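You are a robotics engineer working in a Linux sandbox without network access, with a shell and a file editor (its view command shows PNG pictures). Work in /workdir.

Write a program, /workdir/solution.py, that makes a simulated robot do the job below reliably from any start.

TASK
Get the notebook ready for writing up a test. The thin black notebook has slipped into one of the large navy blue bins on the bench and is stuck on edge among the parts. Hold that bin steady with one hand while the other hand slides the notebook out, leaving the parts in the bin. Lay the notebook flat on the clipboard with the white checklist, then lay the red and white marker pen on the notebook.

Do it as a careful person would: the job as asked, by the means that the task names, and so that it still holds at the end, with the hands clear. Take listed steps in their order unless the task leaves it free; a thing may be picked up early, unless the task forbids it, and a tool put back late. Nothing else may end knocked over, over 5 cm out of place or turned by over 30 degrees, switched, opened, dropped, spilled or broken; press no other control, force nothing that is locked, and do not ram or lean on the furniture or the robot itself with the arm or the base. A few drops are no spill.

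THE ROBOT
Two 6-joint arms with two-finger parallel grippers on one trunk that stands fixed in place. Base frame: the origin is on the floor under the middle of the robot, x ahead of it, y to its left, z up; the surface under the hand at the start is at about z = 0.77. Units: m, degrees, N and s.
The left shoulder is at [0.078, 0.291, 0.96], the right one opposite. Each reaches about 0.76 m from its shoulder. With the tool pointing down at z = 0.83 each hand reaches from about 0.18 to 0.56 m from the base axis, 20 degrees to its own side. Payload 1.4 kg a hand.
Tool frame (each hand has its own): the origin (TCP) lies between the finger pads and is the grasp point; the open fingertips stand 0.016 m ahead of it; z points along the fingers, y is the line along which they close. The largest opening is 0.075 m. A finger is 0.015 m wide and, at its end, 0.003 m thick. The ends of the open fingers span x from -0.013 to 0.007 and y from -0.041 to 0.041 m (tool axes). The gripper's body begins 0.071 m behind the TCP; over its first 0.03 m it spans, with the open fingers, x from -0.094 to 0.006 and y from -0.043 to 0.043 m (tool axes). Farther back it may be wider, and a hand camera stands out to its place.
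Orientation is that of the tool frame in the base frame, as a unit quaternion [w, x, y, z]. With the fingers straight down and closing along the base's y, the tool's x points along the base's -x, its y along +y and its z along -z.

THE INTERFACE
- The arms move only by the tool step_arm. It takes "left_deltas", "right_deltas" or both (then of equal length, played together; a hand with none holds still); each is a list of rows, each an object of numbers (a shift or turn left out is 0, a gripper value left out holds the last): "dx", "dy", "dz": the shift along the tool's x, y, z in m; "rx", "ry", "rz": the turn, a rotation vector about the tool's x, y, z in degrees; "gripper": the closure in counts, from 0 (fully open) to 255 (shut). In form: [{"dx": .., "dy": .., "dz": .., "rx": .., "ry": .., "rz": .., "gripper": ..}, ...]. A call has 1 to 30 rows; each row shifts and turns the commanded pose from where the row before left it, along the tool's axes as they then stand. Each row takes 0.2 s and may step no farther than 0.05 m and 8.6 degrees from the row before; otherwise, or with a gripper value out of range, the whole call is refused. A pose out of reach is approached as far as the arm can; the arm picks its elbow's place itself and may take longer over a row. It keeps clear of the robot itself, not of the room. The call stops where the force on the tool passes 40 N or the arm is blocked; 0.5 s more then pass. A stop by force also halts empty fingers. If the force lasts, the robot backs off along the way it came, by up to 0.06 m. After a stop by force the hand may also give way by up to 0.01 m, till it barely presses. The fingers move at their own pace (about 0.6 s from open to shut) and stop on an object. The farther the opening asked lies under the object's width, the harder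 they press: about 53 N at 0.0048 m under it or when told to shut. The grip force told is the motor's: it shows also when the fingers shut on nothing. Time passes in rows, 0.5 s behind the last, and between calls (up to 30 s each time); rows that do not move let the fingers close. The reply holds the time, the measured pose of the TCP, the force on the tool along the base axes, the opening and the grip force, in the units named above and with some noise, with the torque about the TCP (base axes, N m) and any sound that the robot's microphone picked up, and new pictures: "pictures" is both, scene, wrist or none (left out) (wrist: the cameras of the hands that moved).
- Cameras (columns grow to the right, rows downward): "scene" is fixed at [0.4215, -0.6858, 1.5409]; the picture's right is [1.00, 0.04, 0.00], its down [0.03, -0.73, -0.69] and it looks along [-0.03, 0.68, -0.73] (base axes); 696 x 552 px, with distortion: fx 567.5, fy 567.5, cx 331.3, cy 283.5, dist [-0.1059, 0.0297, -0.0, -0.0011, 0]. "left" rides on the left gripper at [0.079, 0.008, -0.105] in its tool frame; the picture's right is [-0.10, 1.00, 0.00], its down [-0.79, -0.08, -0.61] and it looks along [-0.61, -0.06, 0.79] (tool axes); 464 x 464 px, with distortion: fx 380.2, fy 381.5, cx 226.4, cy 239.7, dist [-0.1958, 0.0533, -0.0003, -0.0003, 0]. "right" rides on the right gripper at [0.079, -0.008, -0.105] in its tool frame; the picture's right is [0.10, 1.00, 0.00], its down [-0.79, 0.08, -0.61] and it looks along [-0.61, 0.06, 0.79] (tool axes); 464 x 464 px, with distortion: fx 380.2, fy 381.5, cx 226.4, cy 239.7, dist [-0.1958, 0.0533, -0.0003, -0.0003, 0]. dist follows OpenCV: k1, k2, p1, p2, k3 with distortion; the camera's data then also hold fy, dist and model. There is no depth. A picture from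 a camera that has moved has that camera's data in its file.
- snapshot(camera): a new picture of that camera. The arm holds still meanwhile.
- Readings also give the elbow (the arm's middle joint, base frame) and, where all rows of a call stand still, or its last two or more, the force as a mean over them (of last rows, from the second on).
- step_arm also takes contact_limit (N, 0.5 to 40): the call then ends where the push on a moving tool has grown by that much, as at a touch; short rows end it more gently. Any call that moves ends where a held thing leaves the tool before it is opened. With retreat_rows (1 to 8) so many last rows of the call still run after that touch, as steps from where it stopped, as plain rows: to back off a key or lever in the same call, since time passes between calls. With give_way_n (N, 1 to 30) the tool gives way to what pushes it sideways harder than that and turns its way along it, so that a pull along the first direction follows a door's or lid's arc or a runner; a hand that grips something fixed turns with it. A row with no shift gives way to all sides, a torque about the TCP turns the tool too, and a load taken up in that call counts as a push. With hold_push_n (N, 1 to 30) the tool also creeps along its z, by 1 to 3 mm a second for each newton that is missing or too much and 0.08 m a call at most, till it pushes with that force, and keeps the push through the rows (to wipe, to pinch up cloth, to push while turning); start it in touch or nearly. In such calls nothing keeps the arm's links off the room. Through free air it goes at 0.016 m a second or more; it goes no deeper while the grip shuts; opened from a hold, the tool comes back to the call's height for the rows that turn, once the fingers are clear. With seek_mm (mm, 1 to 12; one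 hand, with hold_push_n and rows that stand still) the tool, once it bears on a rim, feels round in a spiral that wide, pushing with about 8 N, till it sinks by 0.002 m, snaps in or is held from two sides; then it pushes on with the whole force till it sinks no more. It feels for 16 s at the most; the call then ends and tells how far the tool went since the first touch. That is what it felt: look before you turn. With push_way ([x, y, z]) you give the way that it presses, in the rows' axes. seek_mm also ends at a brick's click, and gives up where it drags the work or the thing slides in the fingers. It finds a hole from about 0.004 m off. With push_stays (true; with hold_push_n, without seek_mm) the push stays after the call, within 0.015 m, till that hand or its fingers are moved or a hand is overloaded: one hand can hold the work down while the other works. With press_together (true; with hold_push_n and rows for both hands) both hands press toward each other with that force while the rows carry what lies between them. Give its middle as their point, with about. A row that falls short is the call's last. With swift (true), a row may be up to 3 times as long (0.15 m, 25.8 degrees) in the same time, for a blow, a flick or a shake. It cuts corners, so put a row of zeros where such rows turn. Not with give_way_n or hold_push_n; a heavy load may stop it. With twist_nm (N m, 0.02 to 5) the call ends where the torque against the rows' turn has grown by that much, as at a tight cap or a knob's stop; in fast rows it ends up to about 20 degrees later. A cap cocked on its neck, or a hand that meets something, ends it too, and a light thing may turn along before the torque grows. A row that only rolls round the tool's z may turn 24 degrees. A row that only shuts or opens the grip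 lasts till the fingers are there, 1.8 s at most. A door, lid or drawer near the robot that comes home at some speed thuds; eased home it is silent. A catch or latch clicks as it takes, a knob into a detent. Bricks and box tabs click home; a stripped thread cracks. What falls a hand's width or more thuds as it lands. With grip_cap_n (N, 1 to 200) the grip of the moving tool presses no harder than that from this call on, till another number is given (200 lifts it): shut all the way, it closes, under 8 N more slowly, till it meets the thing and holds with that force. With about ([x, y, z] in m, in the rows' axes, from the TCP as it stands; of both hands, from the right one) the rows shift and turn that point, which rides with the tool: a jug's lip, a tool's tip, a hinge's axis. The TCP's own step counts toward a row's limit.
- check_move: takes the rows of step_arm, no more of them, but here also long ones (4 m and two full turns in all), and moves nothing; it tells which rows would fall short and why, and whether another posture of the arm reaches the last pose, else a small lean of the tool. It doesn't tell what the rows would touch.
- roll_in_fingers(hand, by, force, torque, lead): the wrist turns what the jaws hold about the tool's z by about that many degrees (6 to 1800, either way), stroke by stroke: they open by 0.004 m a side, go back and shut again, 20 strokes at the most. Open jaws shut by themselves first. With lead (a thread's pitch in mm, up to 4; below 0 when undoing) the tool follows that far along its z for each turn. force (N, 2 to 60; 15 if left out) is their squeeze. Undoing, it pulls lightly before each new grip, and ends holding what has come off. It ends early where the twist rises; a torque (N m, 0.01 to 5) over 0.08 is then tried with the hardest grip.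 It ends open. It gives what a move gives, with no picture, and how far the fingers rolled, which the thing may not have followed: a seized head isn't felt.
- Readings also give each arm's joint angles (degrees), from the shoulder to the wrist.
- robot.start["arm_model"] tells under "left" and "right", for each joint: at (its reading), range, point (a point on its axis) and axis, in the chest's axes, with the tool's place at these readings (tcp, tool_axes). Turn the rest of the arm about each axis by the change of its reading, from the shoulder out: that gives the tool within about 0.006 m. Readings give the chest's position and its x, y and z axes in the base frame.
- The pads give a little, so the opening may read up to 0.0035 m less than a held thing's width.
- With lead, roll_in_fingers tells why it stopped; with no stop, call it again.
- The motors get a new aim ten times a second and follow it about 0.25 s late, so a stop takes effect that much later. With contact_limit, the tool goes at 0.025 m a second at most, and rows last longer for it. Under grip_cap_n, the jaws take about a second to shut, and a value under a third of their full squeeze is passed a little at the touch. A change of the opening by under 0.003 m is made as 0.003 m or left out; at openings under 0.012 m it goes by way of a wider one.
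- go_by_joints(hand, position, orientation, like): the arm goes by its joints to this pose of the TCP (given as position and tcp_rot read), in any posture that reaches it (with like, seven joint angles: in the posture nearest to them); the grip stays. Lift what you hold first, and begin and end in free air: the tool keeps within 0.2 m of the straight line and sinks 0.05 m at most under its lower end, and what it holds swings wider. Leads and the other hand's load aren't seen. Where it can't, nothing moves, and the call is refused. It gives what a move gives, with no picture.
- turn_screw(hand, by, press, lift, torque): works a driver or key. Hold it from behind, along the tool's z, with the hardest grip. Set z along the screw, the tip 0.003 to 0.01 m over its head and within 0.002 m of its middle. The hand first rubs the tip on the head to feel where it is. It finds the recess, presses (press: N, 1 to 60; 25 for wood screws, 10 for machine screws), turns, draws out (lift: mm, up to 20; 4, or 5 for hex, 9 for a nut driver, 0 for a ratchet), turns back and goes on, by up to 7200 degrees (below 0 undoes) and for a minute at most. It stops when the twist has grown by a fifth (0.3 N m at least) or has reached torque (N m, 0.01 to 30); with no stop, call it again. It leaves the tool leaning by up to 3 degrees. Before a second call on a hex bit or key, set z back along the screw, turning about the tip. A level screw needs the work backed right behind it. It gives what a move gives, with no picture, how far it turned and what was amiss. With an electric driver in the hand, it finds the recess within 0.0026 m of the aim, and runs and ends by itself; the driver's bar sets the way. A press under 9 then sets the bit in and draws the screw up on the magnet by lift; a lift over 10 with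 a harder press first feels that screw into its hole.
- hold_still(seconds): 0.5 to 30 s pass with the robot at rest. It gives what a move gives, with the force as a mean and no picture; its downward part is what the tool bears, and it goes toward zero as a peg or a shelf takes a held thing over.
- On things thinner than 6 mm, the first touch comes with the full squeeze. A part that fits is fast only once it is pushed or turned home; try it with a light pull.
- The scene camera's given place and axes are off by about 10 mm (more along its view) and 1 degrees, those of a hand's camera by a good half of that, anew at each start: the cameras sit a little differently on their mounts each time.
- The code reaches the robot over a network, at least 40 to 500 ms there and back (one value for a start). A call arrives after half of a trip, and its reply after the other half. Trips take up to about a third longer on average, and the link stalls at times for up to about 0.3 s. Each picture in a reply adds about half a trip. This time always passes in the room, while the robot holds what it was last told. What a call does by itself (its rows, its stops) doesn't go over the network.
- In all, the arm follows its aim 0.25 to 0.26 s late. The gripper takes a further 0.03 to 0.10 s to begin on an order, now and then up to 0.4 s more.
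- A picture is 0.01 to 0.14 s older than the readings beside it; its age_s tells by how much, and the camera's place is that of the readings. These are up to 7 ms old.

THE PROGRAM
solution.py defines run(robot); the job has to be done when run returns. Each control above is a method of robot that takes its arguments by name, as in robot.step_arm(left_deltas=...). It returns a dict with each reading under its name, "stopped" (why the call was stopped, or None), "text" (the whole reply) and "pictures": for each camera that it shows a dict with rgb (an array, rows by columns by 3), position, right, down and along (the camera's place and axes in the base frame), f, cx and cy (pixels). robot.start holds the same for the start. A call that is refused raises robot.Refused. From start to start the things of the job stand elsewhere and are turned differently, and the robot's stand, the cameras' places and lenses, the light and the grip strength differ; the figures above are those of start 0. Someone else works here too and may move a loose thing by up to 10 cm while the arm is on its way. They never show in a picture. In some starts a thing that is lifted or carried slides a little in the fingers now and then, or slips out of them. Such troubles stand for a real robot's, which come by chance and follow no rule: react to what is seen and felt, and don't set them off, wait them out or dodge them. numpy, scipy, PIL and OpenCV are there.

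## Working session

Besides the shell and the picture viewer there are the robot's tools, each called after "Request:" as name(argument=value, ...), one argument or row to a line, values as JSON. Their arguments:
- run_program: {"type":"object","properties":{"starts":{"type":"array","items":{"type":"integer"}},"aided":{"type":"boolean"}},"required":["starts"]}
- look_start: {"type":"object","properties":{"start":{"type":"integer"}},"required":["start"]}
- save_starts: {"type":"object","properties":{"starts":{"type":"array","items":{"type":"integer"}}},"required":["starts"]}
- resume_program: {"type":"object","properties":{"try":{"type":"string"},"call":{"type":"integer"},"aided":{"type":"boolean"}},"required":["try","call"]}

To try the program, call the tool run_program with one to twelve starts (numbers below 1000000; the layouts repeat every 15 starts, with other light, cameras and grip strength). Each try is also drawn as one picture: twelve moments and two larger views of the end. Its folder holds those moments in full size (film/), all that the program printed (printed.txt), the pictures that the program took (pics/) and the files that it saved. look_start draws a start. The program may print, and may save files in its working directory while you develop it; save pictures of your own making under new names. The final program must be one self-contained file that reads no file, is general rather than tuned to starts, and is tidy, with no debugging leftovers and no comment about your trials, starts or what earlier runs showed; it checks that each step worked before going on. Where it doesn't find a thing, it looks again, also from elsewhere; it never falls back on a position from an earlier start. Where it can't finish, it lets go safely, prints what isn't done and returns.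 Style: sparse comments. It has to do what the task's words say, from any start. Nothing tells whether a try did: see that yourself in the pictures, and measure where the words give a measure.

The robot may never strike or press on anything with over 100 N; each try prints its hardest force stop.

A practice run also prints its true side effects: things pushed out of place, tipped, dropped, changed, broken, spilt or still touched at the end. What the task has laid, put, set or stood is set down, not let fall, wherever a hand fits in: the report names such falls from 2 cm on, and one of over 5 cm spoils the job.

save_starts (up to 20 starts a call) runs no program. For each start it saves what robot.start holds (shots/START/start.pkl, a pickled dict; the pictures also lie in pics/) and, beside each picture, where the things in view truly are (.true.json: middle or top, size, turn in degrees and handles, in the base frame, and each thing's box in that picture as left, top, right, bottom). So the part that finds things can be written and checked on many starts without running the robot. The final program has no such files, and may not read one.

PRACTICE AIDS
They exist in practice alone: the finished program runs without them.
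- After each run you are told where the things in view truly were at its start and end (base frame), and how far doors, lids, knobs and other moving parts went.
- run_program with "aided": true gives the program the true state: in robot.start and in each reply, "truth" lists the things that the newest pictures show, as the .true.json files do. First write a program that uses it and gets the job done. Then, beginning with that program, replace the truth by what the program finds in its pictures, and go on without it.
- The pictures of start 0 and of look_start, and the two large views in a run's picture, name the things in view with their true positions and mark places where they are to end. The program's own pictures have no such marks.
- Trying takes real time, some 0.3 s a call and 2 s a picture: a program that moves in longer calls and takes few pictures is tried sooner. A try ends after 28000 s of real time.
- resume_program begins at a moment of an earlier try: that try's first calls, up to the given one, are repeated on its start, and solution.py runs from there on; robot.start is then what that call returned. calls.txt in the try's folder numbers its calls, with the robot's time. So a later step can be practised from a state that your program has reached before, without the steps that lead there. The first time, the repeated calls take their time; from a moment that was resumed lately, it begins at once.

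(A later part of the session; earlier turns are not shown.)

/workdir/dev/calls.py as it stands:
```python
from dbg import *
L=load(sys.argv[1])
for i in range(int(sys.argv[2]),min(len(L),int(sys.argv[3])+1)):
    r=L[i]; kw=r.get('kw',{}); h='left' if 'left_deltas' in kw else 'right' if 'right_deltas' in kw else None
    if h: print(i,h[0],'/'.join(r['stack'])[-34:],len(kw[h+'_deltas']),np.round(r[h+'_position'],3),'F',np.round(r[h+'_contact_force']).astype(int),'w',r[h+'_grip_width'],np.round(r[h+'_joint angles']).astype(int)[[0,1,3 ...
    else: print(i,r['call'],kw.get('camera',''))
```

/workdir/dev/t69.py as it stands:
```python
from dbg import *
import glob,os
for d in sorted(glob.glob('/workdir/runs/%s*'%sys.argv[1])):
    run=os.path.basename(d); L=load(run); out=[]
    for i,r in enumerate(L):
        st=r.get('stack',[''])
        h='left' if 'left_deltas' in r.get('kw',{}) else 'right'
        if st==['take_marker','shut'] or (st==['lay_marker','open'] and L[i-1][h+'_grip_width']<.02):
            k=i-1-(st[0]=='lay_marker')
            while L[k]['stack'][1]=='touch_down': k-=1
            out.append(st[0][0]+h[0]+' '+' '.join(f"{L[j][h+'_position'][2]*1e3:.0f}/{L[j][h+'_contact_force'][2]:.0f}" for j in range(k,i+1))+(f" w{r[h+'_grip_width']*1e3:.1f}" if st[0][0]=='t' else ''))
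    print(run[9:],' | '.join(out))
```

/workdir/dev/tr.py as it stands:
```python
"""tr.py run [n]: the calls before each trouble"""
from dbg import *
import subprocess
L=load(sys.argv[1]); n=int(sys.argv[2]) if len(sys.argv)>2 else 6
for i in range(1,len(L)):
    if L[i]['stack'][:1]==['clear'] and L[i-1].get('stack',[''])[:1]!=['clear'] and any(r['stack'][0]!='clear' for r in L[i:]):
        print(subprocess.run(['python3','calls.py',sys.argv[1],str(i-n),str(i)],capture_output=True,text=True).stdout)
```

Request:
run_program(
  starts=[97,98,99,100,101,102,103,104],
)

```text
start 97: the program ran to its end; ended at 389 s after 203 calls; force stops 0; side effects: none; picture: runs/027_start97/film.png
truly, at the start (base frame, m): large navy bin middle [0.714, 0.065, 0.82], turned -116.0 degrees; notebook middle [0.687, 0.088, 0.836], turned -98.0 degrees; clipboard middle [0.355, -0.168, 0.779], turned -26.0 degrees; marker pen middle [0.463, 0.183, 0.779], turned -108.0 degrees; small motor middle [0.502, -0.233, 0.811], turned -116.0 degrees; nylon bush middle [0.56, -0.111, 0.811], turned -116.0 degrees; small solenoid middle [0.595, -0.038, 0.811], turned -116.0 degrees; small solenoid middle [0.552, -0.255, 0.811], turned -116.0 degrees; small motor middle [0.6, -0.155, 0.811], turned -116.0 degrees; small solenoid middle [0.433, -0.377, 0.811], turned -116.0 degrees; large navy bin middle [0.552, -0.273, 0.82], turned -116.0 degrees; large navy bin middle [0.606, -0.161, 0.82], turned -116.0 degrees; small motor middle [0.654, 0.084, 0.811], turned -116.0 degrees; nylon bush middle [0.645, -0.062, 0.811], turned -116.0 degrees; nylon bush middle [0.489, -0.387, 0.811], turned -116.0 degrees
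truly, at the end (base frame, m): large navy bin middle [0.714, 0.064, 0.82], turned -115.0 degrees; notebook middle [0.342, -0.163, 0.78], turned -52.0 degrees; clipboard middle [0.355, -0.168, 0.779], turned -26.0 degrees; marker pen middle [0.343, -0.169, 0.796], turned -127.0 degrees; wooden strip middle [0.23, -0.48, 0.775], turned -116.0 degrees; small solenoid middle [0.433, -0.377, 0.811], turned -116.0 degrees; nylon bush middle [0.489, -0.387, 0.811], turned -116.0 degrees; large navy bin middle [0.498, -0.386, 0.82], turned -116.0 degrees; small motor middle [0.537, -0.415, 0.811], turned -116.0 degrees; small motor middle [0.502, -0.233, 0.811], turned -116.0 degrees; small solenoid middle [0.552, -0.255, 0.811], turned -116.0 degrees; large navy bin middle [0.552, -0.273, 0.82], turned -116.0 degrees; nylon bush middle [0.598, -0.287, 0.811], turned -116.0 degrees
truly, parts that move: top workshop drawer slides from 0 (shut) to 400 (open) mm: 0 at the start, 0 to 0 on the way, 0 at the end
in hand [ 33. -63.]
in hand [ 37. -61.]
Done.
calls 204 time 389.1

start 98: the program ran to its end; ended at 264 s after 167 calls; force stops 0; side effects: none; picture: runs/027_start98/film.png
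truly, at the start (base frame, m): large navy bin middle [0.714, 0.065, 0.82], turned -116.0 degrees; notebook middle [0.687, 0.088, 0.836], turned -98.0 degrees; clipboard middle [0.355, -0.168, 0.779], turned -26.0 degrees; marker pen middle [0.403, 0.056, 0.779], turned 5.0 degrees; small motor middle [0.502, -0.233, 0.811], turned -116.0 degrees; nylon bush middle [0.56, -0.111, 0.811], turned -116.0 degrees; small solenoid middle [0.595, -0.038, 0.811], turned -116.0 degrees; small solenoid middle [0.552, -0.255, 0.811], turned -116.0 degrees; small motor middle [0.6, -0.155, 0.811], turned -116.0 degrees; small solenoid middle [0.433, -0.377, 0.811], turned -116.0 degrees; small motor middle [0.654, 0.084, 0.811], turned -116.0 degrees; large navy bin middle [0.552, -0.273, 0.82], turned -116.0 degrees; large navy bin middle [0.606, -0.161, 0.82], turned -116.0 degrees; nylon bush middle [0.645, -0.062, 0.811], turned -116.0 degrees; nylon bush middle [0.489, -0.387, 0.811], turned -116.0 degrees
truly, at the end (base frame, m): large navy bin middle [0.715, 0.064, 0.82], turned -115.0 degrees; notebook middle [0.356, -0.174, 0.78], turned -60.0 degrees; clipboard middle [0.355, -0.168, 0.779], turned -26.0 degrees; marker pen middle [0.357, -0.179, 0.796], turned 30.0 degrees; wooden strip middle [0.23, -0.48, 0.775], turned -116.0 degrees; small solenoid middle [0.433, -0.377, 0.811], turned -116.0 degrees; nylon bush middle [0.489, -0.387, 0.811], turned -116.0 degrees; large navy bin middle [0.498, -0.386, 0.82], turned -116.0 degrees; small motor middle [0.537, -0.415, 0.811], turned -116.0 degrees; small motor middle [0.502, -0.233, 0.811], turned -116.0 degrees; small solenoid middle [0.552, -0.255, 0.811], turned -116.0 degrees; large navy bin middle [0.552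, -0.273, 0.82], turned -116.0 degrees; small sky blue bin middle [0.634, -0.496, 1.074], turned -116.0 degrees; nylon bush middle [0.598, -0.287, 0.811], turned -116.0 degrees
truly, parts that move: top workshop drawer slides from 0 (shut) to 400 (open) mm: 0 at the start, 0 to 0 on the way, 0 at the end
Done.
calls 168 time 263.6

start 99: the program ran to its end; ended at 353 s after 192 calls; force stops 0; side effects: none; picture: runs/027_start99/film.png
truly, at the start (base frame, m): large navy bin middle [0.714, 0.065, 0.82], turned -116.0 degrees; notebook middle [0.687, 0.088, 0.836], turned -98.0 degrees; clipboard middle [0.355, -0.168, 0.779], turned -26.0 degrees; marker pen middle [0.512, 0.152, 0.779], turned -74.0 degrees; small motor middle [0.502, -0.232, 0.811], turned -116.0 degrees; nylon bush middle [0.56, -0.111, 0.811], turned -116.0 degrees; small solenoid middle [0.433, -0.377, 0.811], turned -116.0 degrees; small solenoid middle [0.552, -0.255, 0.811], turned -116.0 degrees; small solenoid middle [0.595, -0.038, 0.811], turned -116.0 degrees; small motor middle [0.6, -0.155, 0.811], turned -116.0 degrees; large navy bin middle [0.553, -0.273, 0.82], turned -116.0 degrees; nylon bush middle [0.489, -0.387, 0.811], turned -116.0 degrees; large navy bin middle [0.606, -0.16, 0.82], turned -116.0 degrees; large navy bin middle [0.499, -0.386, 0.82], turned -116.0 degrees; small motor middle [0.654, 0.084, 0.811], turned -116.0 degrees; nylon bush middle [0.598, -0.287, 0.811], turned -116.0 degrees
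truly, at the end (base frame, m): large navy bin middle [0.715, 0.064, 0.82], turned -115.0 degrees; notebook middle [0.346, -0.165, 0.78], turned -75.0 degrees; clipboard middle [0.355, -0.168, 0.779], turned -25.0 degrees; marker pen middle [0.349, -0.169, 0.796], turned -166.0 degrees; wooden strip middle [0.23, -0.48, 0.775], turned -115.0 degrees; small solenoid middle [0.433, -0.377, 0.811], turned -116.0 degrees; nylon bush middle [0.489, -0.387, 0.811], turned -116.0 degrees; large navy bin middle [0.499, -0.386, 0.82], turned -116.0 degrees; small motor middle [0.537, -0.415, 0.811], turned -116.0 degrees; small motor middle [0.502, -0.232, 0.811], turned -116.0 degrees; small solenoid middle [0.552, -0.255, 0.811], turned -116.0 degrees; large navy bin middle [0.553, -0.273, 0.82], turned -116.0 degrees; small sky blue bin middle [0.634, -0.496, 1.074], turned -116.0 degrees; nylon bush middle [0.598, -0.287, 0.811], turned -116.0 degrees
truly, parts that move: top workshop drawer slides from 0 (shut) to 400 (open) mm: 0 at the start, 0 to 0 on the way, 0 at the end
Trouble: the left hand is held up
Done.
calls 193 time 353.3

start 100: the program ran to its end; ended at 304 s after 178 calls; force stops 0; side effects: none; picture: runs/027_start100/film.png
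truly, at the start (base frame, m): large navy bin middle [0.714, 0.065, 0.82], turned -116.0 degrees; notebook middle [0.687, 0.088, 0.836], turned -98.0 degrees; clipboard middle [0.355, -0.168, 0.779], turned -26.0 degrees; marker pen middle [0.497, 0.198, 0.779], turned -87.0 degrees; small motor middle [0.502, -0.233, 0.811], turned -116.0 degrees; nylon bush middle [0.56, -0.111, 0.811], turned -116.0 degrees; small solenoid middle [0.433, -0.377, 0.811], turned -116.0 degrees; small solenoid middle [0.552, -0.255, 0.811], turned -116.0 degrees; small solenoid middle [0.595, -0.038, 0.811], turned -116.0 degrees; small motor middle [0.6, -0.155, 0.811], turned -116.0 degrees; large navy bin middle [0.552, -0.273, 0.82], turned -116.0 degrees; small motor middle [0.654, 0.084, 0.811], turned -116.0 degrees; nylon bush middle [0.489, -0.387, 0.811], turned -116.0 degrees; large navy bin middle [0.606, -0.161, 0.82], turned -116.0 degrees
truly, at the end (base frame, m): large navy bin middle [0.715, 0.065, 0.82], turned -115.0 degrees; notebook middle [0.343, -0.162, 0.78], turned -57.0 degrees; clipboard middle [0.355, -0.168, 0.779], turned -26.0 degrees; marker pen middle [0.346, -0.165, 0.795], turned -147.0 degrees; wooden strip middle [0.23, -0.48, 0.775], turned -116.0 degrees; small solenoid middle [0.433, -0.377, 0.811], turned -116.0 degrees; nylon bush middle [0.489, -0.387, 0.811], turned -116.0 degrees; large navy bin middle [0.498, -0.386, 0.82], turned -116.0 degrees; small motor middle [0.537, -0.415, 0.811], turned -116.0 degrees; small motor middle [0.502, -0.233, 0.811], turned -116.0 degrees; small sky blue bin middle [0.634, -0.496, 1.074], turned -116.0 degrees; large navy bin middle [0.552, -0.273, 0.82], turned -116.0 degrees; small solenoid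 middle [0.552, -0.255, 0.811], turned -116.0 degrees; nylon bush middle [0.598, -0.287, 0.811], turned -116.0 degrees
truly, parts that move: top workshop drawer slides from 0 (shut) to 400 (open) mm: 0 at the start, 0 to 0 on the way, 0 at the end
in hand [ 45. -55.]
in hand [ 45. -55.]
Trouble: the left hand is held up
Done.
calls 179 time 303.5

start 101: the program ran to its end; ended at 293 s after 176 calls; force stops 0; side effects: none; picture: runs/027_start101/film.png
truly, at the start (base frame, m): large navy bin middle [0.714, 0.065, 0.82], turned -116.0 degrees; notebook middle [0.687, 0.088, 0.836], turned -98.0 degrees; clipboard middle [0.355, -0.168, 0.779], turned -26.0 degrees; marker pen middle [0.436, 0.143, 0.779], turned 89.0 degrees; small motor middle [0.502, -0.233, 0.811], turned -116.0 degrees; nylon bush middle [0.56, -0.111, 0.811], turned -116.0 degrees; small solenoid middle [0.595, -0.038, 0.811], turned -116.0 degrees; small solenoid middle [0.552, -0.255, 0.811], turned -116.0 degrees; small motor middle [0.6, -0.155, 0.811], turned -116.0 degrees; small solenoid middle [0.433, -0.377, 0.811], turned -116.0 degrees; large navy bin middle [0.552, -0.273, 0.82], turned -116.0 degrees; large navy bin middle [0.606, -0.161, 0.82], turned -116.0 degrees; nylon bush middle [0.645, -0.062, 0.811], turned -116.0 degrees; nylon bush middle [0.489, -0.387, 0.811], turned -116.0 degrees; nylon bush middle [0.598, -0.287, 0.811], turned -116.0 degrees
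truly, at the end (base frame, m): large navy bin middle [0.715, 0.065, 0.82], turned -116.0 degrees; notebook middle [0.358, -0.174, 0.78], turned -71.0 degrees; clipboard middle [0.355, -0.168, 0.779], turned -26.0 degrees; marker pen middle [0.36, -0.183, 0.796], turned -176.0 degrees; wooden strip middle [0.23, -0.48, 0.775], turned -116.0 degrees; small solenoid middle [0.433, -0.377, 0.811], turned -116.0 degrees; nylon bush middle [0.489, -0.387, 0.811], turned -116.0 degrees; large navy bin middle [0.498, -0.386, 0.82], turned -116.0 degrees; small motor middle [0.537, -0.415, 0.811], turned -116.0 degrees; small motor middle [0.502, -0.233, 0.811], turned -116.0 degrees; small solenoid middle [0.552, -0.255, 0.811], turned -116.0 degrees; large navy bin middle [0.552, -0.273, 0.82], turned -116.0 degrees; small sky blue bin middle [0.634, -0.496, 1.074], turned -116.0 degrees; nylon bush middle [0.598, -0.287, 0.811], turned -116.0 degrees
truly, parts that move: top workshop drawer slides from 0 (shut) to 400 (open) mm: 0 at the start, 0 to 0 on the way, 0 at the end
Done.
calls 177 time 293.4

start 102: the program ran to its end; ended at 274 s after 172 calls; force stops 0; side effects: none; picture: runs/027_start102/film.png
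truly, at the start (base frame, m): large navy bin middle [0.714, 0.065, 0.82], turned -116.0 degrees; notebook middle [0.687, 0.088, 0.836], turned -98.0 degrees; clipboard middle [0.355, -0.168, 0.779], turned -26.0 degrees; marker pen middle [0.516, 0.08, 0.779], turned 6.0 degrees; small motor middle [0.502, -0.233, 0.811], turned -116.0 degrees; nylon bush middle [0.56, -0.111, 0.811], turned -116.0 degrees; small solenoid middle [0.595, -0.038, 0.811], turned -116.0 degrees; small solenoid middle [0.433, -0.377, 0.811], turned -116.0 degrees; small solenoid middle [0.552, -0.255, 0.811], turned -116.0 degrees; small motor middle [0.6, -0.155, 0.811], turned -116.0 degrees; small motor middle [0.654, 0.084, 0.811], turned -116.0 degrees; large navy bin middle [0.552, -0.273, 0.82], turned -116.0 degrees; large navy bin middle [0.606, -0.161, 0.82], turned -116.0 degrees; nylon bush middle [0.489, -0.387, 0.811], turned -116.0 degrees; nylon bush middle [0.645, -0.062, 0.811], turned -116.0 degrees
truly, at the end (base frame, m): large navy bin middle [0.713, 0.064, 0.82], turned -116.0 degrees; notebook middle [0.351, -0.172, 0.78], turned -56.0 degrees; clipboard middle [0.355, -0.168, 0.779], turned -26.0 degrees; marker pen middle [0.357, -0.179, 0.797], turned -147.0 degrees; wooden strip middle [0.23, -0.48, 0.775], turned -116.0 degrees; small solenoid middle [0.433, -0.377, 0.811], turned -116.0 degrees; nylon bush middle [0.489, -0.387, 0.811], turned -116.0 degrees; large navy bin middle [0.498, -0.386, 0.82], turned -116.0 degrees; small motor middle [0.537, -0.415, 0.811], turned -116.0 degrees; small motor middle [0.502, -0.233, 0.811], turned -116.0 degrees; small sky blue bin middle [0.634, -0.496, 1.074], turned -116.0 degrees; small solenoid middle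 [0.552, -0.255, 0.811], turned -116.0 degrees; large navy bin middle [0.552, -0.273, 0.82], turned -116.0 degrees; nylon bush middle [0.598, -0.287, 0.811], turned -116.0 degrees
truly, parts that move: top workshop drawer slides from 0 (shut) to 400 (open) mm: 0 at the start, 0 to 0 on the way, 0 at the end
Done.
calls 173 time 274.1

start 103: the program ran to its end; ended at 377 s after 193 calls; force stops 0; side effects: none; picture: runs/027_start103/film.png
truly, at the start (base frame, m): large navy bin middle [0.714, 0.065, 0.82], turned -116.0 degrees; notebook middle [0.687, 0.088, 0.836], turned -98.0 degrees; clipboard middle [0.355, -0.168, 0.779], turned -26.0 degrees; marker pen middle [0.426, 0.098, 0.779], turned 28.0 degrees; small motor middle [0.502, -0.232, 0.811], turned -116.0 degrees; nylon bush middle [0.56, -0.111, 0.811], turned -116.0 degrees; small solenoid middle [0.433, -0.377, 0.811], turned -116.0 degrees; small solenoid middle [0.552, -0.255, 0.811], turned -116.0 degrees; small solenoid middle [0.595, -0.038, 0.811], turned -116.0 degrees; small motor middle [0.6, -0.155, 0.811], turned -116.0 degrees; large navy bin middle [0.553, -0.273, 0.82], turned -116.0 degrees; nylon bush middle [0.489, -0.387, 0.811], turned -116.0 degrees; large navy bin middle [0.606, -0.16, 0.82], turned -116.0 degrees; large navy bin middle [0.499, -0.386, 0.82], turned -116.0 degrees; nylon bush middle [0.598, -0.287, 0.811], turned -116.0 degrees; wooden strip middle [0.23, -0.48, 0.775], turned -115.0 degrees
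truly, at the end (base frame, m): large navy bin middle [0.715, 0.063, 0.82], turned -115.0 degrees; notebook middle [0.34, -0.159, 0.78], turned -83.0 degrees; clipboard middle [0.355, -0.168, 0.779], turned -26.0 degrees; marker pen middle [0.329, -0.16, 0.796], turned -173.0 degrees; wooden strip middle [0.23, -0.48, 0.775], turned -115.0 degrees; small solenoid middle [0.433, -0.377, 0.811], turned -116.0 degrees; nylon bush middle [0.489, -0.387, 0.811], turned -116.0 degrees; large navy bin middle [0.499, -0.386, 0.82], turned -116.0 degrees; small motor middle [0.537, -0.415, 0.811], turned -116.0 degrees; small motor middle [0.502, -0.232, 0.811], turned -116.0 degrees; small solenoid middle [0.552, -0.255, 0.811], turned -116.0 degrees; large navy bin middle [0.553, -0.273, 0.82], turned -116.0 degrees; small sky blue bin middle [0.634, -0.496, 1.074], turned -116.0 degrees; nylon bush middle [0.598, -0.287, 0.811], turned -116.0 degrees
truly, parts that move: top workshop drawer slides from 0 (shut) to 400 (open) mm: 0 at the start, 0 to 0 on the way, 0 at the end
Trouble: the left hand is held up
Done.
calls 194 time 377.2

start 104: the program ran to its end; ended at 269 s after 171 calls; force stops 0; side effects: none; picture: runs/027_start104/film.png
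truly, at the start (base frame, m): large navy bin middle [0.714, 0.065, 0.82], turned -116.0 degrees; notebook middle [0.687, 0.088, 0.836], turned -98.0 degrees; clipboard middle [0.355, -0.168, 0.779], turned -26.0 degrees; marker pen middle [0.442, 0.056, 0.779], turned -174.0 degrees; small motor middle [0.502, -0.232, 0.811], turned -116.0 degrees; nylon bush middle [0.56, -0.111, 0.811], turned -116.0 degrees; small solenoid middle [0.595, -0.038, 0.811], turned -116.0 degrees; small solenoid middle [0.552, -0.255, 0.811], turned -116.0 degrees; small solenoid middle [0.433, -0.377, 0.811], turned -116.0 degrees; small motor middle [0.6, -0.155, 0.811], turned -116.0 degrees; large navy bin middle [0.553, -0.273, 0.82], turned -116.0 degrees; large navy bin middle [0.606, -0.16, 0.82], turned -116.0 degrees; small motor middle [0.654, 0.084, 0.811], turned -116.0 degrees; nylon bush middle [0.489, -0.387, 0.811], turned -116.0 degrees; nylon bush middle [0.645, -0.062, 0.811], turned -116.0 degrees
truly, at the end (base frame, m): large navy bin middle [0.715, 0.065, 0.82], turned -115.0 degrees; notebook middle [0.354, -0.17, 0.78], turned -63.0 degrees; clipboard middle [0.355, -0.168, 0.779], turned -25.0 degrees; marker pen middle [0.343, -0.177, 0.795], turned -153.0 degrees; wooden strip middle [0.23, -0.48, 0.775], turned -115.0 degrees; small solenoid middle [0.433, -0.377, 0.811], turned -116.0 degrees; nylon bush middle [0.489, -0.387, 0.811], turned -116.0 degrees; large navy bin middle [0.499, -0.386, 0.82], turned -116.0 degrees; small motor middle [0.537, -0.415, 0.811], turned -116.0 degrees; small motor middle [0.502, -0.232, 0.811], turned -116.0 degrees; small sky blue bin middle [0.634, -0.496, 1.074], turned -116.0 degrees; large navy bin middle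 [0.553, -0.273, 0.82], turned -116.0 degrees; small solenoid middle [0.552, -0.255, 0.811], turned -116.0 degrees; nylon bush middle [0.598, -0.287, 0.811], turned -116.0 degrees
truly, parts that move: top workshop drawer slides from 0 (shut) to 400 (open) mm: 0 at the start, 0 to 0 on the way, 0 at the end
Done.
calls 172 time 268.7
```

```bash
cd /workdir; ls; cat build.sh; wc -l src/*.py; cd dev; python3 t69.py 027 | head -80; python3 tr.py 027_start99 6
```

```text
build.sh
dev
pics
runs
shots
solution.py
src
start0
v
#!/bin/bash
cd /workdir; cat src/[a-y]_*.py > solution.py
if [ "$1" != final ]; then cat dev/wrap.py >> solution.py; echo "VERBOSE = ${1:-1}" >> solution.py; fi
python3 -c "import ast;ast.parse(open('/workdir/solution.py').read())"; wc -l solution.py
  414 src/a_base.py
  216 src/b_find.py
  262 src/c_hand.py
  198 src/d_map.py
  387 src/e_job.py
 1477 total
100 tl 790/1 786/1 784/2 784/4 784/4 784/6 784/6 w16.2 | ll 805/-1 809/0 804/0 803/0 803/1 802/2 801/2 800/3 801/4 800/5 801/2 803/2
101 tl 794/2 790/2 789/4 789/5 789/5 w16.0 | ll 820/1 816/1 812/1 812/2 812/3 812/5 812/4 814/1
102 tl 794/2 792/1 790/3 789/4 789/4 789/4 789/6 789/7 w16.0 | ll 824/1 821/1 818/1 818/2 818/4 818/4 817/4 817/4 817/6 818/4 821/2
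103 tl 790/-1 789/1 788/3 788/4 788/4 788/5 788/6 w16.0 | ll 820/2 815/0 813/-0 808/2 808/2 808/3 808/3 808/4 808/4 807/4 807/6 808/4 809/4
104 tr 787/-1 787/-1 786/3 786/2 786/3 786/3 786/4 786/6 786/5 w16.0 | lr 808/2 804/3 802/2 801/5 801/-1 801/-0
97 tl 788/-2 786/2 786/4 786/4 786/5 786/5 w15.9 | ll 812/1 812/2 810/4 810/3 810/5 810/2 812/3
98 tr 792/0 790/1 789/2 788/2 788/4 788/4 788/6 788/6 w16.0 | lr 807/1 805/2 803/3 802/6 803/1 803/1
99 tl 790/-0 789/1 788/2 788/4 788/2 787/8 787/5 w16.0 | ll 825/1 819/2 817/1 816/2 812/1 812/1 812/2 812/3 811/4 811/4 811/6 812/5 814/1
173 l lay_marker/touch_down/follow 1 [ 0.342 -0.173  0.811] F [-4  7  4] w 0.016 [  63   60   54   56   89 -101] 
174 l lay_marker/touch_down/follow 1 [ 0.342 -0.173  0.811] F [0 0 4] w 0.016 [  63   60   54   56   89 -101] 
175 l lay_marker/touch_down/follow 1 [ 0.341 -0.173  0.811] F [-1  1  6] w 0.016 [  63   60   54   56   89 -102] 
176 l lay_marker/slide/follow 1 [ 0.341 -0.173  0.812] F [ 0 -1  5] w 0.016 [  63   60   54   56   89 -102] 
177 l lay_marker/open 4 [ 0.344 -0.177  0.814] F [ 2 -3  1] w 0.0318 [  63   60   54   55   89 -102] 
178 l lay_marker/slide/follow 3 [ 0.34  -0.168  0.816] F [-4  7 -2] w 0.0319 [  63   60   53   58   88 -102] 
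179 r clear/withdraw/open 2 [ 0.252 -0.414  1.013] F [ 1  0 -1] w 0.0749 [-31 -15 110  70  90   0] 
```

```bash
cd /workdir; cat src/c_hand.py
```

```text
# ---------------------------------------------------------------- arms

class Arm:
    JOINTS = [0, 1, 3, 4, 5, 6]
    MARGINS = np.array([[0, 0, 33, 0, 8, 0], [0, 0, 22, 0, 8, 0]])
    MASSES = np.array([1.47, 0.98, 0.46, 0.4, 0.7])

    def __init__(self, start, name):
        model, chest = start['arm_model'][name], pose(start['chest position'], np.array(start['chest axes']).T)
        self.home, self.range = (np.array(model[key])[self.JOINTS] * DEG for key in ('at', 'range'))
        self.points = apply(chest, model['point'])[self.JOINTS]
        self.axes = unit(np.array(model['axis'])[self.JOINTS] @ chest[:3, :3].T)
        self.tool = pose(apply(chest, model['tcp']), turn(rotvec(chest[:3, :3] @ np.array(model['tool_axes']).T)))

    def state(self, q):
        """The tool's pose and Jacobian, and each joint's place and link rotation."""
        T, links = np.eye(4), []
        for R, p in zip(turn(self.axes * (q - self.home)[:, None]), self.points):
            T = T @ pose(p - R @ p, R)
            links.append(T)
        links, T = np.array(links), T @ self.tool
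        turns = links[:, :3, :3]
        points, axes = np.einsum('nij,nj->ni', turns, self.points) + links[:, :3, 3], np.einsum('nij,nj->ni', turns, self.axes)
        return T, np.hstack([np.cross(axes, T[:3, 3] - points), axes]).T, points, turns

    def solve(self, goal):
        """Joint angles for this reading of the tool, whatever their limits; the elbow is straight if it is too far."""
        base, shoulder, elbow, wrist, bend, roll = self.points
        yaw_axis, pitch_axis, _, _, bend_axis, roll_axis = self.axes
        centre = roll + (bend - roll) @ roll_axis * roll_axis
        move = goal @ inv(self.tool)
        yaw = angle_about(yaw_axis, centre - base, apply(move, centre) - base)
        move = pose(base) @ pose(R=turn(-yaw * yaw_axis)) @ pose(-base) @ move
        pointing = move[:3, :3] @ roll_axis
        bent = np.arcsin(pitch_axis @ pointing) - np.arcsin(pitch_axis @ roll_axis)
        bent *= np.sign(np.cross(bend_axis, roll_axis) @ pitch_axis)
        pitch = angle_about(pitch_axis, turn(bent * bend_axis) @ roll_axis, pointing)
        rolled = rotvec((turn(pitch * pitch_axis) @ turn(bent * bend_axis)).T @ move[:3, :3]) @ roll_axis
        span = apply(move, centre) + turn(pitch * pitch_axis) @ (wrist - centre) - shoulder
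        upper, fore = elbow - shoulder, wrist - elbow
        cosine = (span @ span - upper @ upper - fore @ fore) / (2 * np.linalg.norm(upper) * np.linalg.norm(fore))
        fold = np.arccos(np.clip(cosine, -1, 1)) - angle_about(pitch_axis, upper, fore)
        lift = angle_about(pitch_axis, upper + turn(fold * pitch_axis) @ fore, span)
        return (self.home + [yaw, lift, fold, pitch - lift - fold, bent, rolled] + np.pi) % (2 * np.pi) - np.pi

    def ease(self, q):
        """Degrees left to the nearest joint limit, to a stretched or folded elbow or to a folded wrist."""
        return ((np.array([q - self.range[:, 0], self.range[:, 1] - q])) / DEG - self.MARGINS).min()

    def error_basis(self, q):
        """Ways in which the true tool may differ from its reading, each at its usual size."""
        T, J, points, turns = self.state(q)
        joints = np.vstack([points, T[:3, 3]])
        centres = (joints[[1, 2, 3, 4, 5]] + joints[[2, 3, 3, 4, 6]]) / 2
        load = np.array([np.cross(self.MASSES[max(j - 1, 0):] @ (centres[max(j - 1, 0):] - points[j]), -9.81 * UP) @ J[3:, j]
                         for j in range(6)])
        columns = [J * np.repeat([0.0094, 0.035], 3), J * load * np.repeat([0.0005, 0.004], 3),
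                   J * np.tanh(load / 0.15) * 0.008, J * np.sin(q) * 0.02, J * np.cos(q) * 0.02]
        sizes = [(0.008, 0.01)] + [(0.0015, 0.001)] * 5 + [(0.006, 0.01)]
        for at, R, size in zip(joints, [np.eye(3), *turns], sizes):
            columns.append(lever(T[:3, 3] - at) @ np.kron(np.diag(size), R))
        return np.hstack(columns)


class Hand:
    """Moves a tool to true poses, learning from its camera how the readings err."""
    PLAY = np.array([0.13, 0.6, 0.35, 0.2, 0.22, 0.25]) * DEG
    LOCAL = np.diag(np.repeat([0.002, 0.006], 3))

    def __init__(self, robot, name):
        self.robot, self.name, self.side = robot, name, 1 if name == 'left' else -1
        self.arm = Arm(robot.start, name)
        self.note(robot.start)
        self.command, self.slack, self.anchor = self.read, np.zeros(6), self.q
        first = View(robot.start['pictures'][name])
        self.mount = self.nominal = inv(self.read) @ first.T
        self.brightest, self.calibrated = first.rgb.mean(2), False
        self.mean = np.zeros(self.basis(self.q).shape[1])
        self.doubt = np.eye(len(self.mean))
        self.load = self.held = None

    def note(self, reply):
        w, x, y, z = reply[self.name + '_tcp_rot']
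        self.read = pose(reply[self.name + '_position'], Rotation.from_quat([x, y, z, w]).as_matrix())
        self.q = self.arm.solve(self.read)
        self.width, self.borne = reply[self.name + '_grip_width'], reply[self.name + '_contact_force'][2]

    def nearness(self, q):
        return np.exp(-((q - self.anchor) ** 2).sum() / 0.5)

    def basis(self, q):
        return np.hstack([self.arm.error_basis(q), self.LOCAL * self.nearness(q)])

    def pose_at(self, q):
        return nudge(self.arm.state(q)[0], self.basis(q) @ self.mean) @ self.nominal @ inv(self.mount)

    @property
    def pose(self):
        return self.pose_at(self.q)

    def reading(self, T):
        """How the tool will read when it truly is at T."""
        return self.arm.state(self.reach(T))[0]

    def joints(self, T):
        """Joint angles that put the true tool at T, or None."""
        T = T @ self.mount @ inv(self.nominal)
        q = self.arm.solve(T)
        for _ in range(3):
            if self.arm.ease(q) > -40:
                q = self.arm.solve(nudge(T, -self.basis(q) @ self.mean))
        return q if ((q > self.arm.range[:, 0]) & (q < self.arm.range[:, 1])).all() else None

    def ease(self, *poses):
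        least = 90
        for q in map(self.joints, poses):
            if q is None:
                return -90
            least = min(least, self.arm.ease(q))
        return least

    def joint_error(self, q):
        J = self.arm.state(q)[1]
        return J.T @ np.linalg.solve(J @ J.T + 2e-4 * np.eye(6), self.basis(q) @ self.mean)

    def call(self, rows, **options):
        reply = self.robot.step_arm(**{self.name + '_deltas': rows}, **options)
        self.note(reply)
        if reply['stopped'] or 'out of reach' in reply['text']:
            self.command, self.slack = self.read, np.zeros(6)
            raise Trouble(f"the {self.name} arm was stopped: {reply['stopped'] or 'out of reach'}")

    def rows_to(self, T):
        rows = []
        while True:
            step = inv(self.command) @ T
            step = np.r_[step[:3, 3], rotvec(step[:3, :3]) / DEG]
            share = min(1, 0.045 / (np.linalg.norm(step[:3]) + 1e-9), 8 / (np.linalg.norm(step[3:]) + 1e-9))
            rows.append(dict(zip(('dx', 'dy', 'dz', 'rx', 'ry', 'rz'), map(float, share * step))))
            self.command = self.command @ pose(share * step[:3], turn(share * step[3:] * DEG))
            if share == 1:
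                return rows

    def follow(self, goal, pace):
        """Goes by the joints to goal, leading each by the lag that friction gives it, and slowly where the error changes."""
        start, travel = self.q, goal - self.q
        lead = self.arm.solve(self.command) - start - self.PLAY * self.slack
        if np.abs(lead).max() > 5 * DEG:
            self.command, self.slack, lead = self.read, np.zeros(6), np.zeros(6)
        length = sum(np.abs(self.arm.state(start + s * travel)[1] @ travel) for s in (0.2, 0.5, 0.8)) / 3
        drift = np.abs(self.joint_error(goal) - self.joint_error(start)).max()
        n = int(max(np.linalg.norm(length[:3]) / pace, 0.25 * np.linalg.norm(length[3:]) / pace, drift / (0.5 * DEG))) + 1
        rows = []
        for i in range(1, n + 1):
            self.slack = np.clip(self.slack + travel / n / (0.25 * DEG), -1, 1)
            q = np.clip(start + travel * i / n + lead + self.PLAY * self.slack, *(self.arm.range + [DEG, -DEG]).T)
            rows += self.rows_to(self.arm.state(q)[0])
        for i in range(0, len(rows), 30):
            self.call(rows[i:i + 30])

    def reach(self, T):
        q = self.joints(T)
        if q is None:
            raise Trouble(f'the {self.name} hand cannot reach {T[:3, 3].round(3)}')
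        return q

    def slide(self, T, stride=0.02, pace=0.008, give=0.012):
        """Goes straight to T, correcting itself after each stride."""
        start = self.pose
        way = offset(T, start)
        n = int(max(np.linalg.norm(way[:3]), 0.12 * np.linalg.norm(way[3:])) / stride) + 1
        for i in range(1, n + 1):
            goal = nudge(start, way * i / n)
            self.follow(self.reach(goal), pace)
            if apart(goal, self.pose) > give:
                raise Trouble(f'the {self.name} hand is held up')

    def settle(self, T, tries=4):
        for _ in range(tries):
            miss = offset(T, self.pose)
            if np.linalg.norm(miss[:3]) < 0.0012 and np.linalg.norm(miss[3:]) < 0.8 * DEG:
                break
            self.follow(self.reach(T), 0.008)

    def touch_down(self, T, most):
        """Sinks at T until something bears the tool, to this far below T at most."""
        for _ in range(10):
            height = self.pose[2, 3] - T[2, 3]
            if self.borne > 4.5 or height < -most:
                break
            self.follow(self.reach(shifted(T, (height - 0.003) * UP)), 0.008)

    def open(self, width=OPEN, rows=1):
        steps = np.linspace(self.width, width, rows + 1)[1:]
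        self.load = None
        self.call([{'gripper': round(255 * (1 - np.clip(w, 0, OPEN) / OPEN))} for w in steps] + [{}])

    def shut(self, force):
        self.call([{'gripper': 255}, {}, {}], grip_cap_n=force)

    def holds(self):
        """Whether the jaws still stand as far apart as their load is thick."""
        if self.load is not None and abs(self.width - self.load[2]) > 0.006:
            self.load = None
        return self.load is not None

    def load_points(self):
        return np.zeros((0, 3)) if self.load is None else apply(self.held, box_points(-self.load / 2, self.load / 2, 0.015))

    def outline(self, width=None):
        """Points of the hand and of what it holds, in the tool frame."""
        return np.vstack(hand_parts(self.width if width is None else width) + [self.load_points()])

    def limbs(self, q, T):
        """Points round the forearm and the wrist when the tool is at T."""
        read, _, joints, _ = self.arm.state(q)
        centres = np.vstack([np.linspace(joints[2], joints[3], 5), joints[4]])
        return (apply(T @ inv(read), centres)[:, None] + BALL).reshape(-1, 3)

    def mask_self(self, view):
        finger = np.vstack([FINGER, [[0.006, 0.024, -0.071], [-0.08, 0, -0.071]]]) + [0, self.width / 2, 0]
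        tool, margin = view.T @ inv(self.mount), 4 if self.calibrated else 22
        for side in (1, -1):
            view.block(apply(tool, finger * [1, side, 1]), margin)
        slide = view.project(apply(tool, grid([0.007], np.linspace(-0.06, 0.06, 9), [-0.063]))) - [0, margin]
        cv2.fillPoly(view.free, [np.vstack([slide, slide[::-1] + [0, 500]]).astype(np.int32)], 0)

    def mask_in(self, view, margin):
        """Blanks this arm out of another camera's picture."""
        for part in hand_parts(self.width):
            view.block(apply(self.pose, part), margin)
        joints = self.arm.state(self.q)[2]
        for a, b in zip(joints[1:], joints[2:]):
            view.block(np.vstack([a + 1.2 * BALL, b + 1.2 * BALL]), margin)

    def picture(self):
        """A new view from this hand, placed as well as is known so far."""
        self.call([{}] * 5)
        near = self.nearness(self.q)
        self.mean[-6:] *= near
        self.doubt[-6:] *= near
        self.doubt[:, -6:] *= near
        self.doubt[-6:, -6:] += (1 - near ** 2 + 0.1) * np.eye(6)
        self.anchor = self.q
        view = View(self.robot.snapshot(camera=self.name)['pictures'][self.name])
        if not self.calibrated and self.width > OPEN - 0.001:
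            self.brightest = np.maximum(self.brightest, view.rgb.mean(2))
            mount = fit_mount(view, self.nominal, self.brightest)
            self.mount, self.calibrated = (self.nominal, False) if mount is None else (mount, True)
        view.T = self.pose @ self.mount
        view.basis = lever(view.T[:3, 3] - self.read[:3, 3]) @ self.basis(self.q)
        view.cov = view.basis @ self.doubt @ view.basis.T
        self.mask_self(view)
        return view

    def learn(self, view, expected, cov):
        gain = self.doubt @ view.basis.T @ np.linalg.inv(view.cov)
        self.mean += gain @ offset(view.T, expected)
        self.doubt += gain @ (cov - view.cov) @ gain.T
        view.cov = cov
```

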